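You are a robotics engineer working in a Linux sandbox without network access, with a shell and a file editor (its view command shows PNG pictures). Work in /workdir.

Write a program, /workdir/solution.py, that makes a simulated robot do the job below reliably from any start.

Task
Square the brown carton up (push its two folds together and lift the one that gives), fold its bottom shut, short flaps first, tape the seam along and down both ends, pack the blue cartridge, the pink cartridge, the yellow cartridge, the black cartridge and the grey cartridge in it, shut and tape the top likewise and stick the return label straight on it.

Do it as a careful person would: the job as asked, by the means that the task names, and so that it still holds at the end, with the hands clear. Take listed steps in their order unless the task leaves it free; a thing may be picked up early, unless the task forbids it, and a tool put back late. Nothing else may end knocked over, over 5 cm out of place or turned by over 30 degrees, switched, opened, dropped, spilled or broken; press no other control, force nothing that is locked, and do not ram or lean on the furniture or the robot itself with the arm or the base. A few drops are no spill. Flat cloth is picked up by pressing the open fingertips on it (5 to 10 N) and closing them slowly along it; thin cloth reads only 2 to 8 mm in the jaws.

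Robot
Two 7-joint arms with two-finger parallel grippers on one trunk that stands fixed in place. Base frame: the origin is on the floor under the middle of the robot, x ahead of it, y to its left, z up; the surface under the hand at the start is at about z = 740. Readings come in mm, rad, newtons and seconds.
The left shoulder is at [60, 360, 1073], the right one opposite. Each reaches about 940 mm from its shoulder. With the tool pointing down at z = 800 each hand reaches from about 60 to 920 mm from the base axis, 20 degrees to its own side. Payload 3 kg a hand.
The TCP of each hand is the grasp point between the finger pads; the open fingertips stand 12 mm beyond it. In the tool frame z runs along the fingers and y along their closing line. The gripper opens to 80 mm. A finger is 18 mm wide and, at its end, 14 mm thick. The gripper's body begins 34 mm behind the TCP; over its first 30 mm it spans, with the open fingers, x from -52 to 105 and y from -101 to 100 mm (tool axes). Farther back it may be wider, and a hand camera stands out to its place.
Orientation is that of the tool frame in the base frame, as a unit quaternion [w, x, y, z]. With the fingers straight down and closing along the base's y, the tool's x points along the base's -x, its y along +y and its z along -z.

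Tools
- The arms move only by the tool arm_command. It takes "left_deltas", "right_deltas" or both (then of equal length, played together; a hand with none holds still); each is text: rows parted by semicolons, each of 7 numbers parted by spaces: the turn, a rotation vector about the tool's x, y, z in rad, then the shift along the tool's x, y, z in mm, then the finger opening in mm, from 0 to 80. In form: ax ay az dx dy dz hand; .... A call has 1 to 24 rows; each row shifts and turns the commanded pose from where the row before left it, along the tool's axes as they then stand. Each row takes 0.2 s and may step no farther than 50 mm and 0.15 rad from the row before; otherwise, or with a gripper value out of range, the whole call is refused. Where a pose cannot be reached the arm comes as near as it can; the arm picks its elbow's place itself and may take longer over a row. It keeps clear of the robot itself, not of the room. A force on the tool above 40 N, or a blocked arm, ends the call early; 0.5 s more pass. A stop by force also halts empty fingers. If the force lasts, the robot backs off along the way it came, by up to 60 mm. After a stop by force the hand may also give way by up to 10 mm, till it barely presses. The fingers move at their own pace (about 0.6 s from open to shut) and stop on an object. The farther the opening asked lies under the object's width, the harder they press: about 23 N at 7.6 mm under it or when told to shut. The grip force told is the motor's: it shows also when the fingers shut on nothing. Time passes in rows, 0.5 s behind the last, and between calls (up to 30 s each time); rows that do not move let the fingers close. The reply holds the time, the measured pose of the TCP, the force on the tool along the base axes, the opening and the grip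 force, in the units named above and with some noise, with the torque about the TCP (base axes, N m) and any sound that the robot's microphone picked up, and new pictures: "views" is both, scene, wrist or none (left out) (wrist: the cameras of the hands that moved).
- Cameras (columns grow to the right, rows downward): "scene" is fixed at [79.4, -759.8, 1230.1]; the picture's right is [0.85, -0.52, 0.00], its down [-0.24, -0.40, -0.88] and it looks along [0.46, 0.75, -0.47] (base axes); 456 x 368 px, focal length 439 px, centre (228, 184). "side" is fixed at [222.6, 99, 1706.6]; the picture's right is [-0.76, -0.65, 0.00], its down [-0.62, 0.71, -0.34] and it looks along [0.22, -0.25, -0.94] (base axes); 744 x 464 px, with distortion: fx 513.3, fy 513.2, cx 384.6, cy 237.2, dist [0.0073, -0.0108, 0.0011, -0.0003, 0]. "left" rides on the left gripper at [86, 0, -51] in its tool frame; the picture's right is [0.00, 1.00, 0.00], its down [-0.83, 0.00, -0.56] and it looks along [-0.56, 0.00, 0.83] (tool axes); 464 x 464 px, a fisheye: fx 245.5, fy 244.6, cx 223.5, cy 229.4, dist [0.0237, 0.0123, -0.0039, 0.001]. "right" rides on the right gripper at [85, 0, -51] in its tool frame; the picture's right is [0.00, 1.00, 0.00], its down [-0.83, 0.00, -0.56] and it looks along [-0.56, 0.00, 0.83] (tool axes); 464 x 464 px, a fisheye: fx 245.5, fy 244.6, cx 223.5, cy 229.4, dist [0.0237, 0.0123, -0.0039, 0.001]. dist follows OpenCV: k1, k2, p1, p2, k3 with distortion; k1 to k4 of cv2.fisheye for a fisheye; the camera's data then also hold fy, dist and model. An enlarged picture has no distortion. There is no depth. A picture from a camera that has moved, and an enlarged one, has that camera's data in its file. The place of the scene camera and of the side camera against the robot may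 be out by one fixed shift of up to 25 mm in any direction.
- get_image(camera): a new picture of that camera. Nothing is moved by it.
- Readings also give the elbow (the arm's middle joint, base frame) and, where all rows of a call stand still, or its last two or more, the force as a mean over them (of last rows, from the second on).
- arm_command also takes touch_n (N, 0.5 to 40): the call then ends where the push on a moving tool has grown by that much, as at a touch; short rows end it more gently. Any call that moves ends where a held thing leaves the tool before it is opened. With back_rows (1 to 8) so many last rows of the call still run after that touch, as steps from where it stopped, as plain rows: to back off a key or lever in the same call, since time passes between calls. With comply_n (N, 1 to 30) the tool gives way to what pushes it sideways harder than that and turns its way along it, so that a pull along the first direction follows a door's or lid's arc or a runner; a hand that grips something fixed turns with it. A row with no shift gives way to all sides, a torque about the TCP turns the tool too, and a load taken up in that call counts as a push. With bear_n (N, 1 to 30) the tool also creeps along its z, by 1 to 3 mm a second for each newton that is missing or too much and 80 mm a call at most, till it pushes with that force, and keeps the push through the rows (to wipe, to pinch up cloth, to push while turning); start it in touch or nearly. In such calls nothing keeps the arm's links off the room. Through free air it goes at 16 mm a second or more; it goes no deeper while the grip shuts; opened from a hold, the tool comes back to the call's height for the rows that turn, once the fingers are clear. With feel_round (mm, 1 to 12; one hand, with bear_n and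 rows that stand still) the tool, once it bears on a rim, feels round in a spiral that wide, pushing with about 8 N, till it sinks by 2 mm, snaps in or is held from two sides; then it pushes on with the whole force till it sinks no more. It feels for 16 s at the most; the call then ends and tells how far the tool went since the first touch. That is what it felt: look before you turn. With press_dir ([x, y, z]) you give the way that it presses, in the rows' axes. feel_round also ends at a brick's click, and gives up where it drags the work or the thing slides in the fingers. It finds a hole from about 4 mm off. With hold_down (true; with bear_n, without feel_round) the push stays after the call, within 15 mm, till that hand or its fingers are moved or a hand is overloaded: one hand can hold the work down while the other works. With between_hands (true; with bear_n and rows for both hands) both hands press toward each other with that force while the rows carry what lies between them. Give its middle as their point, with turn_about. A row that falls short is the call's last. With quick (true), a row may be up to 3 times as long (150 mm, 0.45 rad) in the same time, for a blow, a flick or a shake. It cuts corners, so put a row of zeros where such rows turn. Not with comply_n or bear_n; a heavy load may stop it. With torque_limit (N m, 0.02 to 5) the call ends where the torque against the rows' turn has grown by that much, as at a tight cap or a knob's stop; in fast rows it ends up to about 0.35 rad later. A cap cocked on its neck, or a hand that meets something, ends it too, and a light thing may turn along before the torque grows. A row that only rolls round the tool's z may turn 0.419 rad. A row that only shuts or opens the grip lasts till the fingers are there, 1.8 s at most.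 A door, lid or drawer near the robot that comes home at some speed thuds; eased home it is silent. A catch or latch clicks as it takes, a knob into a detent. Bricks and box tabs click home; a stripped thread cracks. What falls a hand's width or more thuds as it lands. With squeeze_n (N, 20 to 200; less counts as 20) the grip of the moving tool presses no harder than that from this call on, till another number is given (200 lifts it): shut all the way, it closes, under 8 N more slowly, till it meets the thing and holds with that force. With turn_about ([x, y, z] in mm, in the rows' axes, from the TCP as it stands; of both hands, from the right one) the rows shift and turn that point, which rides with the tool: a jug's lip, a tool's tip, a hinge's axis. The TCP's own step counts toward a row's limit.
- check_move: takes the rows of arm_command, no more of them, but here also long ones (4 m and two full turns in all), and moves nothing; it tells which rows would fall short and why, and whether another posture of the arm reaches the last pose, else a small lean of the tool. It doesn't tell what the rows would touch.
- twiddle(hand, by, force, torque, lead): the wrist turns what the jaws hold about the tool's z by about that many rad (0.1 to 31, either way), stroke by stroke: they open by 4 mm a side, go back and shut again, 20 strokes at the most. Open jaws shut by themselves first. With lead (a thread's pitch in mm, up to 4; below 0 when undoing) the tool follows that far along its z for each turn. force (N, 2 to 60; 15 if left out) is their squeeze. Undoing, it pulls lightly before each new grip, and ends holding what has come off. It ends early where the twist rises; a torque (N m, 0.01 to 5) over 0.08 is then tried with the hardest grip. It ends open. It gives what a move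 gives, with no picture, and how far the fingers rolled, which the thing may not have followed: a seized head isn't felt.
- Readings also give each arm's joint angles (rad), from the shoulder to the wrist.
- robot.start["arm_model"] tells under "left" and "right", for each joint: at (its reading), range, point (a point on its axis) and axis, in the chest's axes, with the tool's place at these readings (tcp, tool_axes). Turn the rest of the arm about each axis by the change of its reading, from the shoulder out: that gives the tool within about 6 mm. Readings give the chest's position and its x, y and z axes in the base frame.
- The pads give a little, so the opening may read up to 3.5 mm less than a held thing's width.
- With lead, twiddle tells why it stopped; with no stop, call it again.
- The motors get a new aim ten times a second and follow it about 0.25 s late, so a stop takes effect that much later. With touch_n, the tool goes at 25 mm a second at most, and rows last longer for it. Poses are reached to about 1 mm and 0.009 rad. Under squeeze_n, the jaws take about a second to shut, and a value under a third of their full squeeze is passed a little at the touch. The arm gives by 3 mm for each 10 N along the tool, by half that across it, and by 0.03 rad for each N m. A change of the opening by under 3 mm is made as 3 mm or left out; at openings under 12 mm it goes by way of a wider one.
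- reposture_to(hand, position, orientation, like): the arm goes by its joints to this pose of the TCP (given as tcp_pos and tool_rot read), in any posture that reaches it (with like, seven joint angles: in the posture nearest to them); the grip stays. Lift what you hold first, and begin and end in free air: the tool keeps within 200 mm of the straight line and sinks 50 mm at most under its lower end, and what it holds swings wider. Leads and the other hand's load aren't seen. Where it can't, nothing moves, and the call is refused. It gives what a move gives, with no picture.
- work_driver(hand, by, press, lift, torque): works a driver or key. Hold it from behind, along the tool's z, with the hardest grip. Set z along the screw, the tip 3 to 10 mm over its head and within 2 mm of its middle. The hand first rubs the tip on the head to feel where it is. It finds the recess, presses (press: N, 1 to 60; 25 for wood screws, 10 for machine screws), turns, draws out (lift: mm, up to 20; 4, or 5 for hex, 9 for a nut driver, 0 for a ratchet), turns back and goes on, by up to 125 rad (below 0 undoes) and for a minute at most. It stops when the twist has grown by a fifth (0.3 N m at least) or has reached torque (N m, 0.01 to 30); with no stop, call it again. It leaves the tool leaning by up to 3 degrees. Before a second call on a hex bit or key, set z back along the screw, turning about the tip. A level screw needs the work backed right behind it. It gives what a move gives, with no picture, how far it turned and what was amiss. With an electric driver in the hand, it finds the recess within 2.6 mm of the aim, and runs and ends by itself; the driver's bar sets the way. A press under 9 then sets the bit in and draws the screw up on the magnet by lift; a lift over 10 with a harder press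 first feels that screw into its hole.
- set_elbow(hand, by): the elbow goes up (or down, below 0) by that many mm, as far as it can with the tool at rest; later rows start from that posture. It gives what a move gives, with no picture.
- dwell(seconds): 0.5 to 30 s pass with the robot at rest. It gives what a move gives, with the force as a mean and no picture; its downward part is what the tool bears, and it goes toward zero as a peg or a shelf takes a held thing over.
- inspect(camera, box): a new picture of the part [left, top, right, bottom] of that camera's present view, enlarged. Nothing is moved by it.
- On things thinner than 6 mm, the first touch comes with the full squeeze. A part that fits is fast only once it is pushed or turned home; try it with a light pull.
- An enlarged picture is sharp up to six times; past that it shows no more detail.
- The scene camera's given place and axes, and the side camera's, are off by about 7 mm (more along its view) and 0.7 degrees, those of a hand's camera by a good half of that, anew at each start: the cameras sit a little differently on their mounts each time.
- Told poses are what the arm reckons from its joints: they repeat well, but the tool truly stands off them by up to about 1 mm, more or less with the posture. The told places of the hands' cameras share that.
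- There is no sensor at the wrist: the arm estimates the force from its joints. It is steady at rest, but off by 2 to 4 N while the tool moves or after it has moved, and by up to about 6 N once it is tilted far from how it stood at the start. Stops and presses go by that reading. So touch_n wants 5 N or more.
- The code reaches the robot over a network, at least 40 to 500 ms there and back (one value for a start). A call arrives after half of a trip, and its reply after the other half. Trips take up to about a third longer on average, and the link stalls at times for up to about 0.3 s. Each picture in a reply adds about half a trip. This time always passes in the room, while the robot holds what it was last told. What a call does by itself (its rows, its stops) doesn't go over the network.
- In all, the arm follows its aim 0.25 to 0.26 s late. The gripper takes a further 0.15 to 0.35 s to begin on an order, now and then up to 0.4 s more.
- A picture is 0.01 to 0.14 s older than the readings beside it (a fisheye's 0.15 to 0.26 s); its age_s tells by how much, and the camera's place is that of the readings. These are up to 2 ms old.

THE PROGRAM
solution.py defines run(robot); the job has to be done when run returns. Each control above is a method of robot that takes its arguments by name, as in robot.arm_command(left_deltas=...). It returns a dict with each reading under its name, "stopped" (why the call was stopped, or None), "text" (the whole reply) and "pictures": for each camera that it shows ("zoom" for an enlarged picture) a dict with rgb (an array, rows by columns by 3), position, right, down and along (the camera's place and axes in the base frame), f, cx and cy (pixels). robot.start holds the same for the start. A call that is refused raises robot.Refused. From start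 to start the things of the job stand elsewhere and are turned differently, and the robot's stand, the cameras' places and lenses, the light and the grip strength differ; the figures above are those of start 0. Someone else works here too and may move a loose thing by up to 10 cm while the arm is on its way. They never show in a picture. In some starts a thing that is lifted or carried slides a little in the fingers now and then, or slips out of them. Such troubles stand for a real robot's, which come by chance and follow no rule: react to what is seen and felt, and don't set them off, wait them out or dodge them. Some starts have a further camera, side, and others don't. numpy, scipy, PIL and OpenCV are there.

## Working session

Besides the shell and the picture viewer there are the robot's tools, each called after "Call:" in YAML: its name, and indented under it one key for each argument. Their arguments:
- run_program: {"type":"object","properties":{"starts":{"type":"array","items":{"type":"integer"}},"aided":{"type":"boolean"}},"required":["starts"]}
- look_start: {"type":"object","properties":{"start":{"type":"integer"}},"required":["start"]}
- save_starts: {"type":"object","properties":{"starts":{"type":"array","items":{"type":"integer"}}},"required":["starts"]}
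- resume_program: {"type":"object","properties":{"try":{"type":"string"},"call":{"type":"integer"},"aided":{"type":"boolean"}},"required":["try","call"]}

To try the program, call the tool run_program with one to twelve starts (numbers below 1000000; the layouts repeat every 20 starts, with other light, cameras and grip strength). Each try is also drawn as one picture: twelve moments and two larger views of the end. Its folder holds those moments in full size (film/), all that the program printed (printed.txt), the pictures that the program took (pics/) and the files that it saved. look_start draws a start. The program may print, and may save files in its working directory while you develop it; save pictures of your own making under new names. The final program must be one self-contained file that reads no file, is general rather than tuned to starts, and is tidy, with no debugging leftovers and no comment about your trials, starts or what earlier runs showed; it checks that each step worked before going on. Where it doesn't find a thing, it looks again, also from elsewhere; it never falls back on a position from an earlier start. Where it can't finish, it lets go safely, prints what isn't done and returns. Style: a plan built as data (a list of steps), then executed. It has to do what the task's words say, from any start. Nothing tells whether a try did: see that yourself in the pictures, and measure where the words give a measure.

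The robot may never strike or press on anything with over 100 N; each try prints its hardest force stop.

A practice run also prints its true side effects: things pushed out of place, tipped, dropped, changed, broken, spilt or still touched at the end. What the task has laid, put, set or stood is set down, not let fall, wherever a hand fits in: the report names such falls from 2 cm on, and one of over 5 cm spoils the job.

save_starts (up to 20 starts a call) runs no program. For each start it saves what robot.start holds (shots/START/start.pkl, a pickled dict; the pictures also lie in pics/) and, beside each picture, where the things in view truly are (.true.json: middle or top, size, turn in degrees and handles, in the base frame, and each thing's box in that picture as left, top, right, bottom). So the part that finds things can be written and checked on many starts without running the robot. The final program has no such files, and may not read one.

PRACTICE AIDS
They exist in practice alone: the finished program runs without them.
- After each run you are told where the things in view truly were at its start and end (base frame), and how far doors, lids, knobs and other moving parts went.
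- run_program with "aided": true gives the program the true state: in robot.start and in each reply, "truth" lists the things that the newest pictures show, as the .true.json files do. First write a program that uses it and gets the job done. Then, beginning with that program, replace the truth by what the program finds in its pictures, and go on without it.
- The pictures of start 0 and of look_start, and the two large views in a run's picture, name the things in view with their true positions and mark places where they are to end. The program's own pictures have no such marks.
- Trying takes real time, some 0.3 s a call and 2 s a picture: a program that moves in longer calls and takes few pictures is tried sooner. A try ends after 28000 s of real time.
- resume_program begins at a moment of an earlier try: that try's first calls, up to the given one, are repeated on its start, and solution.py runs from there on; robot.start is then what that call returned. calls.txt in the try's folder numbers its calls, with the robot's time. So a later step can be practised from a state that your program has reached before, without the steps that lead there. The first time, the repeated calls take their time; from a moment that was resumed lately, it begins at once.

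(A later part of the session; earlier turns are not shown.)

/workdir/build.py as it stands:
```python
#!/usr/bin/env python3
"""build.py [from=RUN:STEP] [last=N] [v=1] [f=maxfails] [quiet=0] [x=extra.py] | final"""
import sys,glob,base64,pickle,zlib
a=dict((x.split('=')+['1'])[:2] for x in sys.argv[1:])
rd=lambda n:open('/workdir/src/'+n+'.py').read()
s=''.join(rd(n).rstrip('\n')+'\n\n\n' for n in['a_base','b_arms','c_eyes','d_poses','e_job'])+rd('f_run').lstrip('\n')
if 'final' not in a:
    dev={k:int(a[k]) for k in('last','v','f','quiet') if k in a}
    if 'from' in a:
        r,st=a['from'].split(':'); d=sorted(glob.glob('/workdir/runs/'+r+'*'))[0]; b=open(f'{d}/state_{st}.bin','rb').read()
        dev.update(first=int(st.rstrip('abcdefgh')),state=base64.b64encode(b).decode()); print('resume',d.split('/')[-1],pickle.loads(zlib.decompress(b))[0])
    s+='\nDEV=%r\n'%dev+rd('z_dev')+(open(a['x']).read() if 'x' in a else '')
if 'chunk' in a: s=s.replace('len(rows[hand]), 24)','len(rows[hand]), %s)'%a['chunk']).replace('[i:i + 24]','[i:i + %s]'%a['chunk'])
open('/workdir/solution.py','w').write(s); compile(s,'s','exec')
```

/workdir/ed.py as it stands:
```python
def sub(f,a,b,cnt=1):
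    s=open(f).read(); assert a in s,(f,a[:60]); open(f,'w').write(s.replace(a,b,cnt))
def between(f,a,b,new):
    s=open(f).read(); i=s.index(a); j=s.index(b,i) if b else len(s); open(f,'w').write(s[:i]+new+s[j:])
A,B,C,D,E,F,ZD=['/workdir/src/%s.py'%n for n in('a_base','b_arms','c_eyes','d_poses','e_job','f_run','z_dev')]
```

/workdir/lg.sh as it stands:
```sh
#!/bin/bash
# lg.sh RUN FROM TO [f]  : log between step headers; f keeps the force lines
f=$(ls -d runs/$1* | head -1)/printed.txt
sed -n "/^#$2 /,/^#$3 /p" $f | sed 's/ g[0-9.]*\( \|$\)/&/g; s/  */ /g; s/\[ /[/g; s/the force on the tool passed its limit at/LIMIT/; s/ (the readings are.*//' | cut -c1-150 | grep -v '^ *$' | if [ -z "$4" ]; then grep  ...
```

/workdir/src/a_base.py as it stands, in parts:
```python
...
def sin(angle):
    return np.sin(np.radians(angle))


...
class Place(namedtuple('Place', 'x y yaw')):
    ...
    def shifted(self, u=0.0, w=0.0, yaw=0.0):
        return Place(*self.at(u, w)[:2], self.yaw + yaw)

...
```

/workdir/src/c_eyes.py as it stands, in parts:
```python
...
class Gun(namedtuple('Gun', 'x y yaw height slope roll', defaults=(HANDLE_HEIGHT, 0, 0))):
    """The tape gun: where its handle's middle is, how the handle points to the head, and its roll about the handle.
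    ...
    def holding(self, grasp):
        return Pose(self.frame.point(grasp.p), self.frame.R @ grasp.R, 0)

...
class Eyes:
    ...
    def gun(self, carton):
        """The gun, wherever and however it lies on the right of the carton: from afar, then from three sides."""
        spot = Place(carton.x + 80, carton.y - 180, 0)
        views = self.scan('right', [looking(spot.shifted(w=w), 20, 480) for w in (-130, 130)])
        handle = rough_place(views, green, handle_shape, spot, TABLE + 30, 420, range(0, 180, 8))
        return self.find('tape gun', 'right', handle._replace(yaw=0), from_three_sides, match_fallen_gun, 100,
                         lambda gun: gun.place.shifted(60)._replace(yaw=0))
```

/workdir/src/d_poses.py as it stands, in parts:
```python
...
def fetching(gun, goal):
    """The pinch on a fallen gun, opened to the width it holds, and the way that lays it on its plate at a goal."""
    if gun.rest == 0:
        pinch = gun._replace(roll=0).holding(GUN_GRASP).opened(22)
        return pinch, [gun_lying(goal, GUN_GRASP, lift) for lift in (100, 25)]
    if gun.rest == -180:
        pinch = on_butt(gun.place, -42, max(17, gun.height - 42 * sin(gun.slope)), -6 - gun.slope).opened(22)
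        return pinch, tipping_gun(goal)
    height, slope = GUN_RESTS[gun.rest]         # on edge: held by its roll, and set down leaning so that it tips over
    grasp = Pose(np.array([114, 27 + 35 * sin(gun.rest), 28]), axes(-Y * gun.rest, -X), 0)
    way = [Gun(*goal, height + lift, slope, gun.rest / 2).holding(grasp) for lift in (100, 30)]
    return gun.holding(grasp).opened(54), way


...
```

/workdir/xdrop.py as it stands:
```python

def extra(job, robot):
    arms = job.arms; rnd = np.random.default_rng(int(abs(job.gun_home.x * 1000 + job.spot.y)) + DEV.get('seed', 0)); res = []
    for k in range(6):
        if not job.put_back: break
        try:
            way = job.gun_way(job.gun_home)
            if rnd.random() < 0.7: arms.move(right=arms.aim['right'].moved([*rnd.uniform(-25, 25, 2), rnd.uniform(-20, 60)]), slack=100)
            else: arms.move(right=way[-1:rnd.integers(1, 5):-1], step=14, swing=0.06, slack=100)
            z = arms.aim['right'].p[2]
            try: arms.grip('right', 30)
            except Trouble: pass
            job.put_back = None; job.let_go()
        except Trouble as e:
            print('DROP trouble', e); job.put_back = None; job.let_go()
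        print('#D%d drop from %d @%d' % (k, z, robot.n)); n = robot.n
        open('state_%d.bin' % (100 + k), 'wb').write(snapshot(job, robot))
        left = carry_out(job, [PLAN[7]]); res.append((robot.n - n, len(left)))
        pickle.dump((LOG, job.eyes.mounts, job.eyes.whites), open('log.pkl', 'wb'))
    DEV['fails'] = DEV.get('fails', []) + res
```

Call:
resume_program:
  try: "103_start55"
  call: 174
  aided: true

```text
start 55: the program ran to its end; ended at 477 s after 54 calls; force stops 0; side effects: return gun is still touched; picture: runs/105_start55/film.png
truly, at the start (base frame, mm): brown carton middle [461.0, -229.0, 742.0], turned -107.0 degrees; blue cartridge middle [343.0, -17.0, 764.0], turned -88.0 degrees; brown carton inside top [419.0, -216.0, 818.0], turned -107.0 degrees; pink cartridge middle [399.0, -17.0, 764.0], turned -93.0 degrees; yellow cartridge middle [455.0, -17.0, 764.0], turned -89.0 degrees; black cartridge middle [511.0, -17.0, 764.0], turned -87.0 degrees; grey cartridge middle [567.0, -17.0, 764.0], turned -92.0 degrees; return label middle [408.0, 129.0, 815.0], turned -82.0 degrees; label feeder middle [441.0, 134.0, 777.0], turned -82.0 degrees; cartridge tray middle [455.0, -17.0, 747.0], turned -90.0 degrees; carton leaflet middle [809.0, -299.0, 873.0], turned -105.0 degrees; brown carton front top flap middle [546.0, -255.0, 742.0], turned to 0.0 degrees (shut 90.0, open 0.0); brown carton left top flap middle [553.0, -220.0, 748.0], turned to 0.0 degrees (shut 90.0, open 0.0); brown carton back top flap middle [502.0, -398.0, 751.0], turned to 0.0 degrees (shut 90.0, open 0.0); brown carton left wall middle [472.0, -195.0, 748.0], turned to 2.0 degrees (shut 90.0, open 0.0); brown carton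 back wall middle [417.0, -372.0, 751.0], turned to 178.0 degrees (shut 90.0, open 0.0)
truly, at the end (base frame, mm): brown carton middle [390.0, -273.0, 866.0], turned -141.0 degrees; blue cartridge middle [343.0, -17.0, 764.0], turned -88.0 degrees; pink cartridge middle [399.0, -17.0, 764.0], turned -93.0 degrees; yellow cartridge middle [455.0, -17.0, 764.0], turned -89.0 degrees; black cartridge middle [511.0, -17.0, 764.0], turned -87.0 degrees; grey cartridge middle [567.0, -17.0, 764.0], turned -92.0 degrees; return label middle [408.0, 129.0, 815.0], turned -82.0 degrees; green tape gun middle [452.0, -591.0, 1159.0], turned 37.0 degrees; brown carton back bottom flap middle [465.0, -371.0, 940.0], turned to 52.4 degrees (shut 90.0, open 0.0); brown carton right bottom flap middle [380.0, -381.0, 915.0], turned to 87.8 degrees (shut 90.0, open 0.0); green two-by-four brick middle [551.0, 550.0, 752.0], turned 91.0 degrees; brown carton back wall middle [484.0, -395.0, 866.0], turned to 91.0 degrees (shut 90.0, open 0.0); brown carton right wall middle [350.0, -404.0, 866.0], turned to 89.0 degrees (shut 90.0, open 0.0); brown carton front bottom flap middle [409.0, -297.0, 940.0], turned to 53.0 degrees (shut 90.0, open 0.0); blue two-by-two brick middle [611.0, 533.0, 752.0], turned -92.0 degrees; label feeder middle [441.0, 134.0, 777.0], turned -82.0 degrees
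truly, parts that move: brown carton front top flap turns from 90 (shut) to 0 (open) degrees: 0 at the start, 0 to 0 on the way, 0 at the end; brown carton left top flap turns from 90 (shut) to 0 (open) degrees: 0 at the start, 0 to 0 on the way, 0 at the end; brown carton back top flap turns from 90 (shut) to 0 (open) degrees: 0 at the start, 0 to 1.7 on the way, 1.7 at the end; brown carton left wall turns from 90 (shut) to 0 (open) degrees: 2 at the start, 2 to 89 on the way, 89 at the end; brown carton back wall turns from 90 (shut) to 0 (open) degrees: 178 at the start, 91 to 178 on the way, 91 at the end; brown carton right bottom flap turns from 90 (shut) to 0 (open) degrees: 87.8 at the start, 87.8 to 87.8 on the way, 87.8 at the end; brown carton back bottom flap turns from 90 (shut) to 0 (open) degrees: 52.4 at the start, 52.4 to 52.4 on the way, 52.4 at the end; brown carton right wall turns from 90 (shut) to 0 (open) degrees: 89 at the start, 89 to 89 on the way, 89 at the end

   219 r [ 406 -686  941] F[-2  1  2] g80.0  
    220 gun (353 -673 -15) err -1.1 -1.9 0.5
   221 r [ 405 -686  820] F[-1  1  3] g45.0  
   222 r [ 406 -686  769] F[-1  2  1] g45.0  
   223 r [ 406 -686  770] F[-1  2  0] g22.0/42  
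   224 r [ 405 -686  800] F[-2  1 -4] g22.0/42  
   225 r [ 415 -655 1080] F[-1  0 -3] g22.0/42  
   226 r [ 433 -597 1180] F[-3  1 -5] g22.0/42  
   227 r [ 435 -590 1190] F[-2  2 -5] g22.0/42  
    228 droop 1.2 true 0.1 c [-31.2  17.2   0.9] grasp 54.0
                                                                                                                                                                                                                                                                                                                                                                                                                                                                                                                                                                                                                                                                                                                                                                                                                                                                                                                                                                                                                                                                                                                                                                                                                                                                                                                                                                                                                                                                                                                                                                                                                                                                                                                                                                                                                                                                                                                                                                                                                                                                                
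END t477
```

```bash
cd /workdir; ./lg.sh 105_start55 7 99 f | tail -n +9 | head -60
```

```text
 186 FALLEN [641 -430 241 37 22 -92] true [598 -506 789] y-119 t90 err [1 2 4] -0
 187 r [608 -486 1079] F[-1 0 0] g79.8 RP 
 188 r [609 -491 1070] F[-2 1 0] g79.8 RP 
 189 r [609 -491 910] F[0 0 0] g76.8 
 190 r [589 -520 827] F[-2 1 1] g76.8 
 191 r [589 -520 827] F[-2 0 1] g54.2/42 
 192 r [589 -522 1109] F[0 -1 -4] g54.2/42 
 193 r [522 -597 1110] F[-2 1 -2] g54.2/42 
 194 r [465 -661 1110] F[-3 4 -4] g54.2/42 
 195 r [465 -660 1110] F[-3 4 -4] g54.2/42 
 196 r [465 -658 1110] F[-4 1 -4] g54.2/42 RP 
 197 r [465 -657 922] F[-3 1 -2] g54.2/42 
 198 r [465 -658 851] F[-4 3 -3] g54.2/41 
 199 r [464 -658 818] F[-3 2 -2] g54.0/41 stopped in row 14 (right hand): the force on the tool changed by as much as was asked; the commanded pose no
 200 r [464 -658 818] F[-3 0 1] g77.0 
 201 r [440 -695 857] F[-2 2 2] g77.0 
 202 l [480 400 1090] F[0 0 0] g70.0 RP 
 203 r [438 -694 1071] F[-3 1 1] g77.0 
 204 r [417 -639 1070] F[-3 0 1] g77.0 RP 
 205 r [416 -640 941] F[-2 0 1] g80.0 
 206 gun (353 -672 -14) err -1.7 -0.7 0.6
 207 r [417 -640 1070] F[-2 1 0] g80.0 
 208 r [405 -685 1070] F[-2 1 0] g80.0 RP 
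 209 r [405 -685 940] F[-2 1 2] g80.0 
 210 gun (353 -672 -15) err -1.5 -0.9 0.5
 211 r [405 -685 1070] F[-2 0 0] g80.0 
 212 l [471 -192 1200] F[-1 1 0] g70.0 RP 
 213 r [396 -469 1200] F[-1 1 -1] g80.0 RP 
 214 l [471 -191 1200] F[0 1 0] g80.0 r [397 -469 1200] F[-2 1 0] g80.0 
 216 carton 0.78 (437 -334 -141) s89 L54 53 S90 86 err 0.2 -0.5 -0.2 | wall 89 53 52 91 88
 217 l [480 400 1090] F[-1 0 0] g80.0 RP 
 218 r [406 -686 1070] F[-3 0 0] g80.0 RP 
 219 r [406 -686 941] F[-2 1 2] g80.0 
 220 gun (353 -673 -15) err -1.1 -1.9 0.5
 221 r [405 -686 820] F[-1 1 3] g45.0 
 222 r [406 -686 769] F[-1 2 1] g45.0 
 223 r [406 -686 770] F[-1 2 0] g22.0/42 
 224 r [405 -686 800] F[-2 1 -4] g22.0/42 
 225 r [415 -655 1080] F[-1 0 -3] g22.0/42 
 226 r [433 -597 1180] F[-3 1 -5] g22.0/42 
 227 r [435 -590 1190] F[-2 2 -5] g22.0/42 
 228 droop 1.2 true 0.1 c [-31.2 17.2 0.9] grasp 54.0
END t477 
```

```bash
cd /workdir; python3 - <<'E'
from ed import *
sub(D,"    way = [Gun(*goal, height + lift, slope, gun.rest / 2).holding(grasp) for lift in (100, 30)]\n","    beside = goal.shifted(w=-35 * sin(gun.rest))\n    way = [Gun(*beside, height + lift, slope, gun.rest / 2).holding(grasp) for lift in (100, 30)]\n")
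E
./build.py last=7 v=2 f=3 x=xdrop.py
```

```text
(no output)
```

Call:
run_program:
  starts: [0,1,2,3,4,7,10,11,13,15,17,19]
  aided: true

```text
start 0: the program ran to its end; ended at 1327 s after 583 calls; force stops 3, the hardest at 56 N; side effects: none; picture: runs/106_start0/film.png
truly, at the start (base frame, mm): brown carton middle [444.0, -182.0, 742.0], turned -102.0 degrees; blue cartridge middle [345.0, 84.0, 764.0], turned -92.0 degrees; brown carton inside top [400.0, -173.0, 818.0], turned -102.0 degrees; pink cartridge middle [400.0, 80.0, 764.0], turned -97.0 degrees; yellow cartridge middle [456.0, 77.0, 764.0], turned -93.0 degrees; black cartridge middle [512.0, 73.0, 764.0], turned -91.0 degrees; grey cartridge middle [568.0, 69.0, 764.0], turned -96.0 degrees; return label middle [496.0, 255.0, 815.0], turned -115.0 degrees; label feeder middle [526.0, 241.0, 777.0], turned -115.0 degrees; brown carton left top flap middle [534.0, -165.0, 748.0], turned to 0.0 degrees (shut 90.0, open 0.0); brown carton front top flap middle [531.0, -200.0, 742.0], turned to 0.0 degrees (shut 90.0, open 0.0); brown carton left wall middle [451.0, -148.0, 748.0], turned to 2.0 degrees (shut 90.0, open 0.0); brown carton back top flap middle [501.0, -347.0, 751.0], turned to 0.0 degrees (shut 90.0, open 0.0); brown carton back wall middle [414.0, -329.0, 751.0], turned to 178.0 degrees (shut 90.0, open 0.0); brown carton right top flap middle [490.0, -381.0, 744.0], turned to -0.0 degrees (shut 90.0, open 0.0); brown carton left bottom flap middle [368.0, -131.0, 748.0], turned to 0.0 degrees (shut 90.0, open 0.0)
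truly, at the end (base frame, mm): brown carton middle [355.0, -115.0, 866.0], turned -90.0 degrees; blue cartridge middle [345.0, 84.0, 764.0], turned -92.0 degrees; brown carton inside top [431.0, -115.0, 911.0], turned -90.0 degrees; pink cartridge middle [400.0, 80.0, 764.0], turned -97.0 degrees; yellow cartridge middle [456.0, 77.0, 764.0], turned -93.0 degrees; black cartridge middle [512.0, 73.0, 764.0], turned -91.0 degrees; grey cartridge middle [568.0, 69.0, 764.0], turned -96.0 degrees; return label middle [496.0, 255.0, 815.0], turned -115.0 degrees; label feeder middle [526.0, 241.0, 777.0], turned -115.0 degrees; green two-by-four brick middle [551.0, 650.0, 752.0], turned 91.0 degrees; blue two-by-two brick middle [611.0, 633.0, 752.0], turned -92.0 degrees
truly, parts that move: brown carton left top flap turns from 90 (shut) to 0 (open) degrees: 0 at the start, 0 to 0 on the way, 0 at the end; brown carton front top flap turns from 90 (shut) to 0 (open) degrees: 0 at the start, 0 to 1.3 on the way, 0.5 at the end; brown carton left wall turns from 90 (shut) to 0 (open) degrees: 2 at the start, 2 to 134.7 on the way, 87.8 at the end; brown carton back top flap turns from 90 (shut) to 0 (open) degrees: 0 at the start, -0.6 to 2.6 on the way, 0.8 at the end; brown carton back wall turns from 90 (shut) to 0 (open) degrees: 178 at the start, 45.3 to 178 on the way, 92.5 at the end; brown carton right top flap turns from 90 (shut) to 0 (open) degrees: -0 at the start, -0 to -0 on the way, 0 at the end; brown carton left bottom flap turns from 90 (shut) to 0 (open) degrees: 0 at the start, 0 to 147.1 on the way, 88.7 at the end; brown carton right wall turns from 90 (shut) to 0 (open) degrees: 2 at the start, 2 to 134.7 on the way, 87.5 at the end
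79 r [ 541 -280  874] F[2 0 6] g45.0  stopped in row 9 (right hand): the force on the tool passed its limit at 52 N (the readings are from after the
Could not take the tape gun for the bottom: stopped in row 9 (right hand): the force on the tool passed its limit at 52 N (the readings are from after the stop); the commanded pose is now the measured one
   580 r [ 537 -276 1070] F[1 1 0] g45.0  
   581 r [ 400 -650 1090] F[1 2 0] g45.0 RP 
                                                                                                                                                                                                                                                                                                                                                                                                                                                                                                                                                                                                                                                                                                                                                                                                                                                                                                                                                                                                                                                                                                                                                                                                                                                                                                                                                                                                                                                                                                                                                                                                                                                                                                                                                                                                                                                                                                                                                                                                                                      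                                          
END t1327 [(46, 0), (81, 0), (78, 0), (52, 0), (159, 1)]

start 1: the program ran to its end; ended at 1244 s after 613 calls; force stops 1, the hardest at 40 N; side effects: return gun is still touched; picture: runs/106_start1/film.png
truly, at the start (base frame, mm): brown carton middle [486.0, -236.0, 742.0], turned -95.0 degrees; blue cartridge middle [367.0, -19.0, 764.0], turned -90.0 degrees; brown carton inside top [442.0, -232.0, 818.0], turned -95.0 degrees; pink cartridge middle [422.0, -22.0, 764.0], turned -95.0 degrees; yellow cartridge middle [478.0, -24.0, 764.0], turned -91.0 degrees; black cartridge middle [535.0, -26.0, 764.0], turned -89.0 degrees; grey cartridge middle [590.0, -29.0, 764.0], turned -94.0 degrees; return label middle [462.0, 137.0, 815.0], turned -78.0 degrees; label feeder middle [495.0, 144.0, 777.0], turned -78.0 degrees; carton leaflet middle [809.0, -245.0, 873.0], turned -81.0 degrees; brown carton back top flap middle [561.0, -394.0, 751.0], turned to 0.0 degrees (shut 90.0, open 0.0); brown carton front top flap middle [575.0, -245.0, 742.0], turned to 0.0 degrees (shut 90.0, open 0.0); brown carton left top flap middle [574.0, -209.0, 748.0], turned to 0.0 degrees (shut 90.0, open 0.0); brown carton right top flap middle [554.0, -429.0, 744.0], turned to -0.0 degrees (shut 90.0, open 0.0); brown carton back wall middle [472.0, -386.0, 751.0], turned to 178.0 degrees (shut 90.0, open 0.0); brown carton left wall middle [490.0, -201.0, 748.0], turned to 2.0 degrees (shut 90.0, open 0.0)
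truly, at the end (base frame, mm): brown carton middle [389.0, -269.0, 866.0], turned -141.0 degrees; blue cartridge middle [367.0, -19.0, 764.0], turned -90.0 degrees; brown carton inside top [437.0, -329.0, 911.0], turned -141.0 degrees; pink cartridge middle [422.0, -22.0, 764.0], turned -95.0 degrees; yellow cartridge middle [478.0, -24.0, 764.0], turned -91.0 degrees; black cartridge middle [535.0, -26.0, 764.0], turned -89.0 degrees; grey cartridge middle [590.0, -29.0, 764.0], turned -94.0 degrees; return label middle [462.0, 137.0, 815.0], turned -78.0 degrees; green tape gun middle [452.0, -592.0, 1160.0], turned -66.0 degrees; brown carton back bottom flap middle [460.0, -369.0, 940.0], turned to 52.8 degrees (shut 90.0, open 0.0); brown carton right bottom flap middle [377.0, -378.0, 913.0], turned to 89.9 degrees (shut 90.0, open 0.0); green two-by-four brick middle [551.0, 550.0, 752.0], turned 91.0 degrees; brown carton back wall middle [479.0, -393.0, 866.0], turned to 92.6 degrees (shut 90.0, open 0.0); brown carton right wall middle [347.0, -401.0, 866.0], turned to 87.4 degrees (shut 90.0, open 0.0); blue two-by-two brick middle [611.0, 533.0, 752.0], turned -92.0 degrees; brown carton front bottom flap middle [407.0, -292.0, 941.0], turned to 51.5 degrees (shut 90.0, open 0.0)
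truly, parts that move: brown carton back top flap turns from 90 (shut) to 0 (open) degrees: 0 at the start, 0 to 0.7 on the way, 0 at the end; brown carton front top flap turns from 90 (shut) to 0 (open) degrees: 0 at the start, -0.1 to 1.1 on the way, 0.2 at the end; brown carton left top flap turns from 90 (shut) to 0 (open) degrees: 0 at the start, 0 to 0 on the way, 0 at the end; brown carton right top flap turns from 90 (shut) to 0 (open) degrees: -0 at the start, -0 to -0 on the way, 0 at the end; brown carton back wall turns from 90 (shut) to 0 (open) degrees: 178 at the start, 45 to 178 on the way, 92.6 at the end; brown carton left wall turns from 90 (shut) to 0 (open) degrees: 2 at the start, 2 to 102.7 on the way, 87.4 at the end; brown carton right wall turns from 90 (shut) to 0 (open) degrees: 2 at the start, 2 to 135 on the way, 87.4 at the end; brown carton back bottom flap turns from 90 (shut) to 0 (open) degrees: 0 at the start, -2 to 90.3 on the way, 52.8 at the end
 -694  770] F[ 1 -1  2] g44.8  
   607 r [ 414 -694  770] F[0 1 6] g21.9/37  
   608 r [ 414 -694  800] F[ 2 -1 -3] g21.9/37  
   609 r [ 420 -661 1077] F[ 2 -1 -3] g21.9/37  
   610 r [ 432 -606 1169] F[ 3 -3 -2] g21.9/37  
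   611 r [ 435 -590 1190] F[ 3 -3 -2] g21.9/37  
    612 droop 0.5 true -0.4 c [-29.8  17.2   0.2] grasp 54.0
                                                                                                                                                                                                                                                                                                                                                                                                                                                                                                                                                                                                                                                                                                                                                                                                                                                                                                                                                                                                                                                                                                                                                                                                                                                                                                                                                                                                                                                                                                                                                                                                                                                                                                                                                                                                                                                                                                                                                                                                                                                                                
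END t1244 [(3, 'stopped in row 11 (right hand): the force on the t'), (4, 'the carton did not slide along'), (54, 0), (47, 0), (49, 0), (133, 0), (55, 0), (54, 0)]

start 2: the program ran to its end; ended at 627 s after 318 calls; force stops 0; side effects: none; picture: runs/106_start2/film.png
truly, at the start (base frame, mm): brown carton middle [537.0, -194.0, 742.0], turned -105.0 degrees; blue cartridge middle [393.0, 29.0, 764.0], turned -92.0 degrees; brown carton inside top [494.0, -182.0, 818.0], turned -105.0 degrees; pink cartridge middle [449.0, 26.0, 764.0], turned -97.0 degrees; yellow cartridge middle [505.0, 22.0, 764.0], turned -93.0 degrees; black cartridge middle [561.0, 18.0, 764.0], turned -91.0 degrees; grey cartridge middle [616.0, 14.0, 764.0], turned -96.0 degrees; return label middle [484.0, 176.0, 815.0], turned -82.0 degrees; label feeder middle [517.0, 181.0, 777.0], turned -82.0 degrees; brown carton left bottom flap middle [464.0, -137.0, 748.0], turned to 0.0 degrees (shut 90.0, open 0.0); brown carton front bottom flap middle [451.0, -170.0, 742.0], turned to 0.0 degrees (shut 90.0, open 0.0); brown carton left wall middle [546.0, -160.0, 748.0], turned to 2.0 degrees (shut 90.0, open 0.0); brown carton back bottom flap middle [412.0, -315.0, 751.0], turned to 0.0 degrees (shut 90.0, open 0.0); brown carton back wall middle [498.0, -338.0, 751.0], turned to 178.0 degrees (shut 90.0, open 0.0); brown carton left top flap middle [628.0, -182.0, 748.0], turned to 0.0 degrees (shut 90.0, open 0.0); brown carton front top flap middle [623.0, -217.0, 742.0], turned to 0.0 degrees (shut 90.0, open 0.0)
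truly, at the end (base frame, mm): brown carton middle [385.0, -250.0, 866.0], turned -139.0 degrees; blue cartridge middle [393.0, 29.0, 764.0], turned -92.0 degrees; brown carton inside top [436.0, -307.0, 911.0], turned -139.0 degrees; pink cartridge middle [449.0, 26.0, 764.0], turned -97.0 degrees; yellow cartridge middle [505.0, 22.0, 764.0], turned -93.0 degrees; black cartridge middle [561.0, 18.0, 764.0], turned -91.0 degrees; grey cartridge middle [616.0, 14.0, 764.0], turned -96.0 degrees; return label middle [484.0, 176.0, 815.0], turned -82.0 degrees; green tape gun middle [541.0, -552.0, 827.0], turned -164.0 degrees; brown carton right bottom flap middle [379.0, -359.0, 913.0], turned to 90.2 degrees (shut 90.0, open 0.0); brown carton back bottom flap middle [462.0, -346.0, 940.0], turned to 53.0 degrees (shut 90.0, open 0.0); brown carton right wall middle [350.0, -384.0, 866.0], turned to 87.5 degrees (shut 90.0, open 0.0); brown carton back wall middle [482.0, -369.0, 866.0], turned to 92.5 degrees (shut 90.0, open 0.0); label feeder middle [517.0, 181.0, 777.0], turned -82.0 degrees; brown carton front bottom flap middle [405.0, -273.0, 940.0], turned to 52.4 degrees (shut 90.0, open 0.0); brown carton right top flap middle [350.0, -383.0, 782.0], turned to -0.0 degrees (shut 90.0, open 0.0)
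truly, parts that move: brown carton left bottom flap turns from 90 (shut) to 0 (open) degrees: 0 at the start, 0 to 149.8 on the way, 89.2 at the end; brown carton front bottom flap turns from 90 (shut) to 0 (open) degrees: 0 at the start, 0 to 89.6 on the way, 52.4 at the end; brown carton left wall turns from 90 (shut) to 0 (open) degrees: 2 at the start, 2 to 96.2 on the way, 87.5 at the end; brown carton back bottom flap turns from 90 (shut) to 0 (open) degrees: 0 at the start, -2.1 to 90.3 on the way, 53 at the end; brown carton back wall turns from 90 (shut) to 0 (open) degrees: 178 at the start, 45 to 178 on the way, 92.5 at the end; brown carton left top flap turns from 90 (shut) to 0 (open) degrees: 0 at the start, 0 to 0 on the way, 0 at the end; brown carton front top flap turns from 90 (shut) to 0 (open) degrees: 0 at the start, -0.5 to 1 on the way, -0.5 at the end; brown carton right bottom flap turns from 90 (shut) to 0 (open) degrees: -0 at the start, -0 to 150.8 on the way, 90.2 at the end
1088] F[-1  2  0] g79.7  
   309 r [ 686 -648 1087] F[-1  2 -2] g79.7  
    310 FALLEN None true [ 541 -552  827] y-164 t90
   311 r [ 480 -565 1088] F[-1  0  1] g79.7 RP 
   312 r [ 480 -565 1088] F[-1  0  1] g79.7  
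   314 r [ 444 -601 1087] F[0 2 0] g79.7  
   316 r [ 466 -648 1088] F[-1  2  1] g79.7  
    317 FALLEN None true [ 541 -552  827] y-164 t90
Could not take the tape gun for the bottom: the tape gun is not to be seen
   318 r [ 400 -650 1090] F[1 1 1] g79.7 RP 
                                                                                                                                                                                                                                                                                                                                                                                                                                                                                                                                                                                                                                                                                                                                                                                                                                                                                                                                                                                                                                                                                                                                                                                                                                                                                                                                                                                                                                                                                                                                                                                                                                                                                                                                                                                                                                                                                                                                                                                                                                                                                
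END t626 [(164, 1)]

start 3: the program ran to its end; ended at 508 s after 245 calls; force stops 0; side effects: none; picture: runs/106_start3/film.png
truly, at the start (base frame, mm): brown carton middle [650.0, -215.0, 742.0], turned -105.0 degrees; blue cartridge middle [564.0, 48.0, 764.0], turned -90.0 degrees; brown carton inside top [607.0, -204.0, 818.0], turned -105.0 degrees; pink cartridge middle [620.0, 46.0, 764.0], turned -95.0 degrees; yellow cartridge middle [676.0, 44.0, 764.0], turned -91.0 degrees; black cartridge middle [732.0, 42.0, 764.0], turned -89.0 degrees; grey cartridge middle [788.0, 40.0, 764.0], turned -94.0 degrees; return label middle [646.0, 187.0, 815.0], turned -84.0 degrees; label feeder middle [679.0, 191.0, 777.0], turned -84.0 degrees; brown carton front bottom flap middle [564.0, -192.0, 742.0], turned to 0.0 degrees (shut 90.0, open 0.0); brown carton left bottom flap middle [577.0, -159.0, 748.0], turned to 0.0 degrees (shut 90.0, open 0.0); brown carton back bottom flap middle [525.0, -337.0, 751.0], turned to 0.0 degrees (shut 90.0, open 0.0); brown carton right bottom flap middle [519.0, -372.0, 744.0], turned to -0.0 degrees (shut 90.0, open 0.0); brown carton left wall middle [659.0, -181.0, 748.0], turned to 2.0 degrees (shut 90.0, open 0.0); brown carton back wall middle [610.0, -360.0, 751.0], turned to 178.0 degrees (shut 90.0, open 0.0); cartridge tray middle [676.0, 44.0, 747.0], turned -92.0 degrees
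truly, at the end (base frame, mm): brown carton middle [579.0, -253.0, 866.0], turned -177.0 degrees; blue cartridge middle [564.0, 48.0, 764.0], turned -90.0 degrees; brown carton inside top [582.0, -330.0, 911.0], turned -177.0 degrees; pink cartridge middle [620.0, 46.0, 764.0], turned -95.0 degrees; yellow cartridge middle [676.0, 44.0, 764.0], turned -91.0 degrees; black cartridge middle [732.0, 42.0, 764.0], turned -89.0 degrees; grey cartridge middle [788.0, 40.0, 764.0], turned -94.0 degrees; return label middle [646.0, 187.0, 815.0], turned -84.0 degrees; brown carton back bottom flap middle [579.0, -376.0, 940.0], turned to 53.0 degrees (shut 90.0, open 0.0); brown carton back wall middle [580.0, -407.0, 866.0], turned to 92.3 degrees (shut 90.0, open 0.0); brown carton right bottom flap middle [506.0, -335.0, 913.0], turned to 90.0 degrees (shut 90.0, open 0.0); brown carton right wall middle [468.0, -335.0, 866.0], turned to 87.7 degrees (shut 90.0, open 0.0); green tape gun middle [617.0, -821.0, 767.0], turned 163.0 degrees; label feeder middle [679.0, 191.0, 777.0], turned -84.0 degrees; brown carton back top flap middle [580.0, -407.0, 778.0], turned to 0.4 degrees (shut 90.0, open 0.0); brown carton front bottom flap middle [580.0, -283.0, 941.0], turned to 51.5 degrees (shut 90.0, open 0.0)
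truly, parts that move: brown carton front bottom flap turns from 90 (shut) to 0 (open) degrees: 0 at the start, 0 to 88.4 on the way, 51.5 at the end; brown carton left bottom flap turns from 90 (shut) to 0 (open) degrees: 0 at the start, 0 to 147.6 on the way, 88.7 at the end; brown carton back bottom flap turns from 90 (shut) to 0 (open) degrees: 0 at the start, -2 to 90.3 on the way, 53 at the end; brown carton right bottom flap turns from 90 (shut) to 0 (open) degrees: -0 at the start, -0 to 150.7 on the way, 90 at the end; brown carton left wall turns from 90 (shut) to 0 (open) degrees: 2 at the start, 2 to 134.9 on the way, 87.7 at the end; brown carton back wall turns from 90 (shut) to 0 (open) degrees: 178 at the start, 45.1 to 178 on the way, 92.3 at the end; brown carton right wall turns from 90 (shut) to 0 (open) degrees: 2 at the start, 2 to 134.9 on the way, 87.7 at the end; brown carton left top flap turns from 90 (shut) to 0 (open) degrees: 0 at the start, 0 to 0 on the way, 0 at the end
8 -796 1088] F[1 0 0] g79.7  
   236 r [ 637 -833 1088] F[0 1 0] g79.7  
   238 r [ 625 -849 1088] F[1 0 0] g79.7  
    239 FALLEN [ 694 -863  162   20    4 -182] true [ 617 -821  767] y163 t174 err [1 0 0] -1
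   240 r [ 628 -791 1069] F[ 2 -2  1] g79.7 RP 
   241 r [ 674 -826  891] F[ 0 -1 -1] g44.7  
Could not take the tape gun for the bottom: the right hand fell short of its pose
   242 r [ 629 -792 1069] F[ 1 -2 -1] g44.7  
   243 r [ 399 -650 1090] F[ 1 -1  0] g44.7 RP 
                                                                                                                                                                                                                                                                                                                                                                                                                                                                                                                                                                                                                                                                                                                                                                                                                                                                                                                                                                                                                                                                                                                                                                                                                                                                                                                                                                                                                                                                                                                                                                                                                                                                                                                                                                                                                                                                                                                                                                                                                                                                                
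END t508 [(64, 1)]

start 4: the program ran to its end; ended at 537 s after 218 calls; force stops 0; side effects: none; picture: runs/106_start4/film.png
truly, at the start (base frame, mm): brown carton middle [569.0, -168.0, 742.0], turned -92.0 degrees; blue cartridge middle [461.0, 77.0, 764.0], turned -91.0 degrees; brown carton inside top [524.0, -167.0, 818.0], turned -92.0 degrees; pink cartridge middle [516.0, 75.0, 764.0], turned -96.0 degrees; yellow cartridge middle [572.0, 72.0, 764.0], turned -92.0 degrees; black cartridge middle [628.0, 70.0, 764.0], turned -90.0 degrees; grey cartridge middle [684.0, 67.0, 764.0], turned -95.0 degrees; return label middle [536.0, 235.0, 815.0], turned -96.0 degrees; label feeder middle [569.0, 231.0, 777.0], turned -96.0 degrees; brown carton left wall middle [570.0, -133.0, 748.0], turned to 2.0 degrees (shut 90.0, open 0.0); brown carton left top flap middle [655.0, -137.0, 748.0], turned to 0.0 degrees (shut 90.0, open 0.0); brown carton front top flap middle [658.0, -172.0, 742.0], turned to 0.0 degrees (shut 90.0, open 0.0); brown carton left bottom flap middle [485.0, -130.0, 748.0], turned to 0.0 degrees (shut 90.0, open 0.0); brown carton front bottom flap middle [480.0, -165.0, 742.0], turned to 0.0 degrees (shut 90.0, open 0.0); brown carton back wall middle [563.0, -318.0, 751.0], turned to 178.0 degrees (shut 90.0, open 0.0); brown carton back top flap middle [652.0, -322.0, 751.0], turned to 0.0 degrees (shut 90.0, open 0.0)
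truly, at the end (base frame, mm): brown carton middle [445.0, -246.0, 866.0], turned -147.0 degrees; blue cartridge middle [461.0, 77.0, 764.0], turned -91.0 degrees; pink cartridge middle [516.0, 75.0, 764.0], turned -96.0 degrees; yellow cartridge middle [572.0, 72.0, 764.0], turned -92.0 degrees; black cartridge middle [628.0, 70.0, 764.0], turned -90.0 degrees; grey cartridge middle [684.0, 67.0, 764.0], turned -95.0 degrees; return label middle [536.0, 235.0, 815.0], turned -96.0 degrees; brown carton right bottom flap middle [423.0, -353.0, 913.0], turned to 90.9 degrees (shut 90.0, open 0.0); brown carton back bottom flap middle [507.0, -352.0, 940.0], turned to 53.0 degrees (shut 90.0, open 0.0); brown carton right wall middle [390.0, -373.0, 866.0], turned to 87.4 degrees (shut 90.0, open 0.0); label feeder middle [569.0, 231.0, 777.0], turned -96.0 degrees; brown carton back wall middle [523.0, -378.0, 866.0], turned to 92.6 degrees (shut 90.0, open 0.0); green tape gun middle [662.0, -717.0, 767.0], turned -173.0 degrees; brown carton front bottom flap middle [461.0, -271.0, 941.0], turned to 52.0 degrees (shut 90.0, open 0.0); brown carton right top flap middle [390.0, -373.0, 782.0], turned to -0.0 degrees (shut 90.0, open 0.0); brown carton back top flap middle [523.0, -378.0, 778.0], turned to 0.4 degrees (shut 90.0, open 0.0)
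truly, parts that move: brown carton left wall turns from 90 (shut) to 0 (open) degrees: 2 at the start, 2 to 94.7 on the way, 87.4 at the end; brown carton left top flap turns from 90 (shut) to 0 (open) degrees: 0 at the start, 0 to 0 on the way, 0 at the end; brown carton front top flap turns from 90 (shut) to 0 (open) degrees: 0 at the start, -0.1 to 0.9 on the way, -0.1 at the end; brown carton left bottom flap turns from 90 (shut) to 0 (open) degrees: 0 at the start, 0 to 146.6 on the way, 88.8 at the end; brown carton front bottom flap turns from 90 (shut) to 0 (open) degrees: 0 at the start, 0 to 89.1 on the way, 52 at the end; brown carton back wall turns from 90 (shut) to 0 (open) degrees: 178 at the start, 45 to 178 on the way, 92.6 at the end; brown carton back top flap turns from 90 (shut) to 0 (open) degrees: 0 at the start, -0.1 to 0.4 on the way, 0.4 at the end; brown carton right bottom flap turns from 90 (shut) to 0 (open) degrees: -0 at the start, -0 to 151.7 on the way, 90.9 at the end
 -669 1087] F[ 0 -1  0] g79.9  
   210 r [ 716 -712 1087] F[0 1 0] g79.9  
   212 r [ 707 -741 1088] F[0 2 1] g79.9  
    213 FALLEN [ 749 -724  187   22    3 -182] true [ 662 -717  767] y-173 t176 err [ 1  0 -1] -0
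   214 r [ 714 -676 1070] F[ 1  0 -1] g79.9 RP 
   215 r [ 761 -699  885] F[-1  1  1] g44.9  
Could not take the tape gun for the bottom: the right hand fell short of its pose
   216 r [ 712 -676 1070] F[0 1 0] g44.9  
   217 r [ 400 -651 1090] F[0 1 0] g44.9 RP 
                                                                                                                                                                                                                                                                                                                                                                                                                                                                                                                                                                                                                                                                                                                                                                                                                                                                                                                                                                                                                                                                                                                                                                                                                                                                                                                                                                                                                                                                                                                                                                                                                                                                                                                                                                                                                                                                                                                                                                                                                                                                                
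END t537 [(64, 1)]

start 7: the program ran to its end; ended at 1060 s after 501 calls; force stops 1, the hardest at 47 N; side effects: return gun is still touched; picture: runs/106_start7/film.png
truly, at the start (base frame, mm): brown carton middle [558.0, -221.0, 742.0], turned -83.0 degrees; blue cartridge middle [457.0, 18.0, 764.0], turned -92.0 degrees; brown carton inside top [514.0, -226.0, 818.0], turned -83.0 degrees; pink cartridge middle [513.0, 14.0, 764.0], turned -97.0 degrees; yellow cartridge middle [569.0, 10.0, 764.0], turned -93.0 degrees; black cartridge middle [625.0, 7.0, 764.0], turned -91.0 degrees; grey cartridge middle [681.0, 3.0, 764.0], turned -96.0 degrees; return label middle [565.0, 171.0, 815.0], turned -87.0 degrees; label feeder middle [598.0, 172.0, 777.0], turned -87.0 degrees; cartridge tray middle [569.0, 10.0, 747.0], turned -94.0 degrees; brown carton front bottom flap middle [470.0, -232.0, 742.0], turned to 0.0 degrees (shut 90.0, open 0.0); brown carton back bottom flap middle [488.0, -380.0, 751.0], turned to 0.0 degrees (shut 90.0, open 0.0); brown carton left bottom flap middle [469.0, -196.0, 748.0], turned to 0.0 degrees (shut 90.0, open 0.0); brown carton back wall middle [576.0, -370.0, 751.0], turned to 178.0 degrees (shut 90.0, open 0.0); brown carton left wall middle [554.0, -186.0, 748.0], turned to 2.0 degrees (shut 90.0, open 0.0); brown carton right bottom flap middle [496.0, -415.0, 744.0], turned to -0.0 degrees (shut 90.0, open 0.0)
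truly, at the end (base frame, mm): brown carton middle [441.0, -217.0, 866.0], turned -146.0 degrees; blue cartridge middle [457.0, 18.0, 764.0], turned -92.0 degrees; pink cartridge middle [513.0, 14.0, 764.0], turned -97.0 degrees; yellow cartridge middle [569.0, 10.0, 764.0], turned -93.0 degrees; black cartridge middle [625.0, 7.0, 764.0], turned -91.0 degrees; grey cartridge middle [681.0, 3.0, 764.0], turned -96.0 degrees; return label middle [565.0, 171.0, 815.0], turned -87.0 degrees; green tape gun middle [498.0, -556.0, 1161.0], turned 103.0 degrees; brown carton back bottom flap middle [511.0, -318.0, 940.0], turned to 53.0 degrees (shut 90.0, open 0.0); brown carton right bottom flap middle [423.0, -321.0, 915.0], turned to 87.6 degrees (shut 90.0, open 0.0); brown carton back wall middle [528.0, -344.0, 866.0], turned to 89.4 degrees (shut 90.0, open 0.0); brown carton right wall middle [392.0, -343.0, 866.0], turned to 90.6 degrees (shut 90.0, open 0.0); brown carton front bottom flap middle [458.0, -242.0, 941.0], turned to 51.8 degrees (shut 90.0, open 0.0); label feeder middle [598.0, 172.0, 777.0], turned -87.0 degrees; brown carton left bottom flap middle [546.0, -240.0, 913.0], turned to 90.3 degrees (shut 90.0, open 0.0); green two-by-four brick middle [651.0, 600.0, 752.0], turned 91.0 degrees
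truly, parts that move: brown carton front bottom flap turns from 90 (shut) to 0 (open) degrees: 0 at the start, 0 to 89.1 on the way, 51.8 at the end; brown carton back bottom flap turns from 90 (shut) to 0 (open) degrees: 0 at the start, -2 to 90.3 on the way, 53 at the end; brown carton left bottom flap turns from 90 (shut) to 0 (open) degrees: 0 at the start, 0 to 151.6 on the way, 90.3 at the end; brown carton back wall turns from 90 (shut) to 0 (open) degrees: 178 at the start, 45 to 178 on the way, 89.4 at the end; brown carton left wall turns from 90 (shut) to 0 (open) degrees: 2 at the start, 2 to 97.3 on the way, 90.6 at the end; brown carton right bottom flap turns from 90 (shut) to 0 (open) degrees: -0 at the start, -0 to 147.1 on the way, 87.6 at the end; brown carton right wall turns from 90 (shut) to 0 (open) degrees: 2 at the start, 2 to 135 on the way, 90.6 at the end; brown carton back top flap turns from 90 (shut) to 0 (open) degrees: 0 at the start, 0 to 0.3 on the way, 0.2 at the end
 RP 
   493 r [ 505 -551  941] F[0 0 0] g79.8  
    494 gun (455 -536 -18) err 1.8 -0.5 0.5
   495 r [ 506 -552  820] F[ 0 -1  2] g45.0  
   496 r [ 506 -552  770] F[1 0 0] g45.0  
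   497 r [ 506 -552  770] F[2 0 0] g21.9/43  
   498 r [ 506 -553  800] F[ 0  0 -5] g21.9/43  
   499 r [ 497 -553 1092] F[ 2 -1 -3] g21.9/43  
   500 r [ 481 -556 1190] F[ 2 -2 -4] g21.9/42  
    501 droop 0.9 true 0.3 c [-29.1  16.9   1.3] grasp 54.0
                                                                                                                                                                                                                                                                                                                                                                                                                                                                                                                                                                                                                                                                                                                                                                                                                                                                                                                                                                                                                                                                                                                                                                                                                                                                                                                                                                                                                                                                                                                                                                                                                                                                                                                                                                                                                                                                                                                                                                                                                                                                                
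END t1060 [(48, 0), (48, 0), (48, 0), (48, 0), (48, 0), (81, 0)]

start 10: the program ran to its end; ended at 1464 s after 628 calls; force stops 2, the hardest at 41 N; side effects: return gun is still touched; picture: runs/106_start10/film.png
truly, at the start (base frame, mm): brown carton middle [413.0, -208.0, 742.0], turned -76.0 degrees; blue cartridge middle [320.0, 30.0, 764.0], turned -93.0 degrees; brown carton inside top [369.0, -218.0, 818.0], turned -76.0 degrees; pink cartridge middle [375.0, 26.0, 764.0], turned -98.0 degrees; yellow cartridge middle [431.0, 21.0, 764.0], turned -94.0 degrees; black cartridge middle [487.0, 17.0, 764.0], turned -92.0 degrees; grey cartridge middle [543.0, 12.0, 764.0], turned -97.0 degrees; return label middle [404.0, 202.0, 815.0], turned -100.0 degrees; brown carton back top flap middle [535.0, -332.0, 751.0], turned to 0.0 degrees (shut 90.0, open 0.0); brown carton front top flap middle [499.0, -186.0, 742.0], turned to 0.0 degrees (shut 90.0, open 0.0); carton leaflet middle [794.0, -246.0, 873.0], turned -89.0 degrees; brown carton left top flap middle [487.0, -153.0, 748.0], turned to 0.0 degrees (shut 90.0, open 0.0); brown carton right top flap middle [539.0, -367.0, 744.0], turned to -0.0 degrees (shut 90.0, open 0.0); brown carton back wall middle [448.0, -353.0, 751.0], turned to 178.0 degrees (shut 90.0, open 0.0); label feeder middle [436.0, 197.0, 777.0], turned -100.0 degrees; brown carton left wall middle [404.0, -174.0, 748.0], turned to 2.0 degrees (shut 90.0, open 0.0)
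truly, at the end (base frame, mm): brown carton middle [388.0, -269.0, 866.0], turned -142.0 degrees; blue cartridge middle [320.0, 30.0, 764.0], turned -93.0 degrees; pink cartridge middle [375.0, 26.0, 764.0], turned -98.0 degrees; yellow cartridge middle [431.0, 21.0, 764.0], turned -94.0 degrees; black cartridge middle [487.0, 17.0, 764.0], turned -92.0 degrees; grey cartridge middle [543.0, 12.0, 764.0], turned -97.0 degrees; return label middle [404.0, 202.0, 815.0], turned -100.0 degrees; green tape gun middle [453.0, -591.0, 1158.0], turned 92.0 degrees; brown carton back bottom flap middle [463.0, -367.0, 940.0], turned to 52.8 degrees (shut 90.0, open 0.0); brown carton right bottom flap middle [377.0, -376.0, 912.0], turned to 92.2 degrees (shut 90.0, open 0.0); label feeder middle [436.0, 197.0, 777.0], turned -100.0 degrees; brown carton back wall middle [482.0, -391.0, 866.0], turned to 90.9 degrees (shut 90.0, open 0.0); brown carton right wall middle [347.0, -400.0, 866.0], turned to 89.1 degrees (shut 90.0, open 0.0); brown carton front bottom flap middle [406.0, -293.0, 941.0], turned to 51.6 degrees (shut 90.0, open 0.0); green two-by-four brick middle [551.0, 600.0, 752.0], turned 91.0 degrees; brown carton left bottom flap middle [492.0, -284.0, 915.0], turned to 87.7 degrees (shut 90.0, open 0.0)
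truly, parts that move: brown carton back top flap turns from 90 (shut) to 0 (open) degrees: 0 at the start, 0 to 0.8 on the way, 0.5 at the end; brown carton front top flap turns from 90 (shut) to 0 (open) degrees: 0 at the start, -0.8 to 1 on the way, -0.4 at the end; brown carton left top flap turns from 90 (shut) to 0 (open) degrees: 0 at the start, 0 to 0 on the way, 0 at the end; brown carton right top flap turns from 90 (shut) to 0 (open) degrees: -0 at the start, -0 to 2 on the way, 1.3 at the end; brown carton back wall turns from 90 (shut) to 0 (open) degrees: 178 at the start, 45 to 178 on the way, 90.9 at the end; brown carton left wall turns from 90 (shut) to 0 (open) degrees: 2 at the start, 2 to 135 on the way, 89.1 at the end; brown carton right wall turns from 90 (shut) to 0 (open) degrees: 2 at the start, 2 to 135 on the way, 89.1 at the end; brown carton right bottom flap turns from 90 (shut) to 0 (open) degrees: -0 at the start, -0 to 154.4 on the way, 92.2 at the end
[ 468 -605  770] F[0 1 1] g44.8  
   622 r [ 468 -605  770] F[0 1 1] g21.8/39  
   623 r [ 468 -605  799] F[ 0  3 -6] g21.8/39  
   624 r [ 457 -600 1081] F[-1  1 -5] g21.8/39  
   625 r [ 438 -592 1181] F[ 1  0 -4] g21.8/40  
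   626 r [ 436 -590 1190] F[ 2  0 -5] g21.8/38  
    627 droop 0.6 true 0.6 c [-31.6  16.9   1.1] grasp 54.0
                                                                                                                                                                                                                                                                                                                                                                                                                                                                                                                                                                                                                                                                                                                                                                                                                                                                                                                                                                                                                                                                                                                                                                                                                                                                                                                                                                                                                                                                                                                                                                                                                                                                                                                                                                                                                                                                                                                                                                                                                                                                                
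END t1463 [(3, 'stopped in row 10 (right hand): the force on the t'), (4, 'the carton did not slide along'), (49, 0), (83, 0), (87, 0), (61, 0), (47, 0), (91, 0)]

start 11: the program ran to its end; ended at 1267 s after 606 calls; force stops 0; side effects: none; picture: runs/106_start11/film.png
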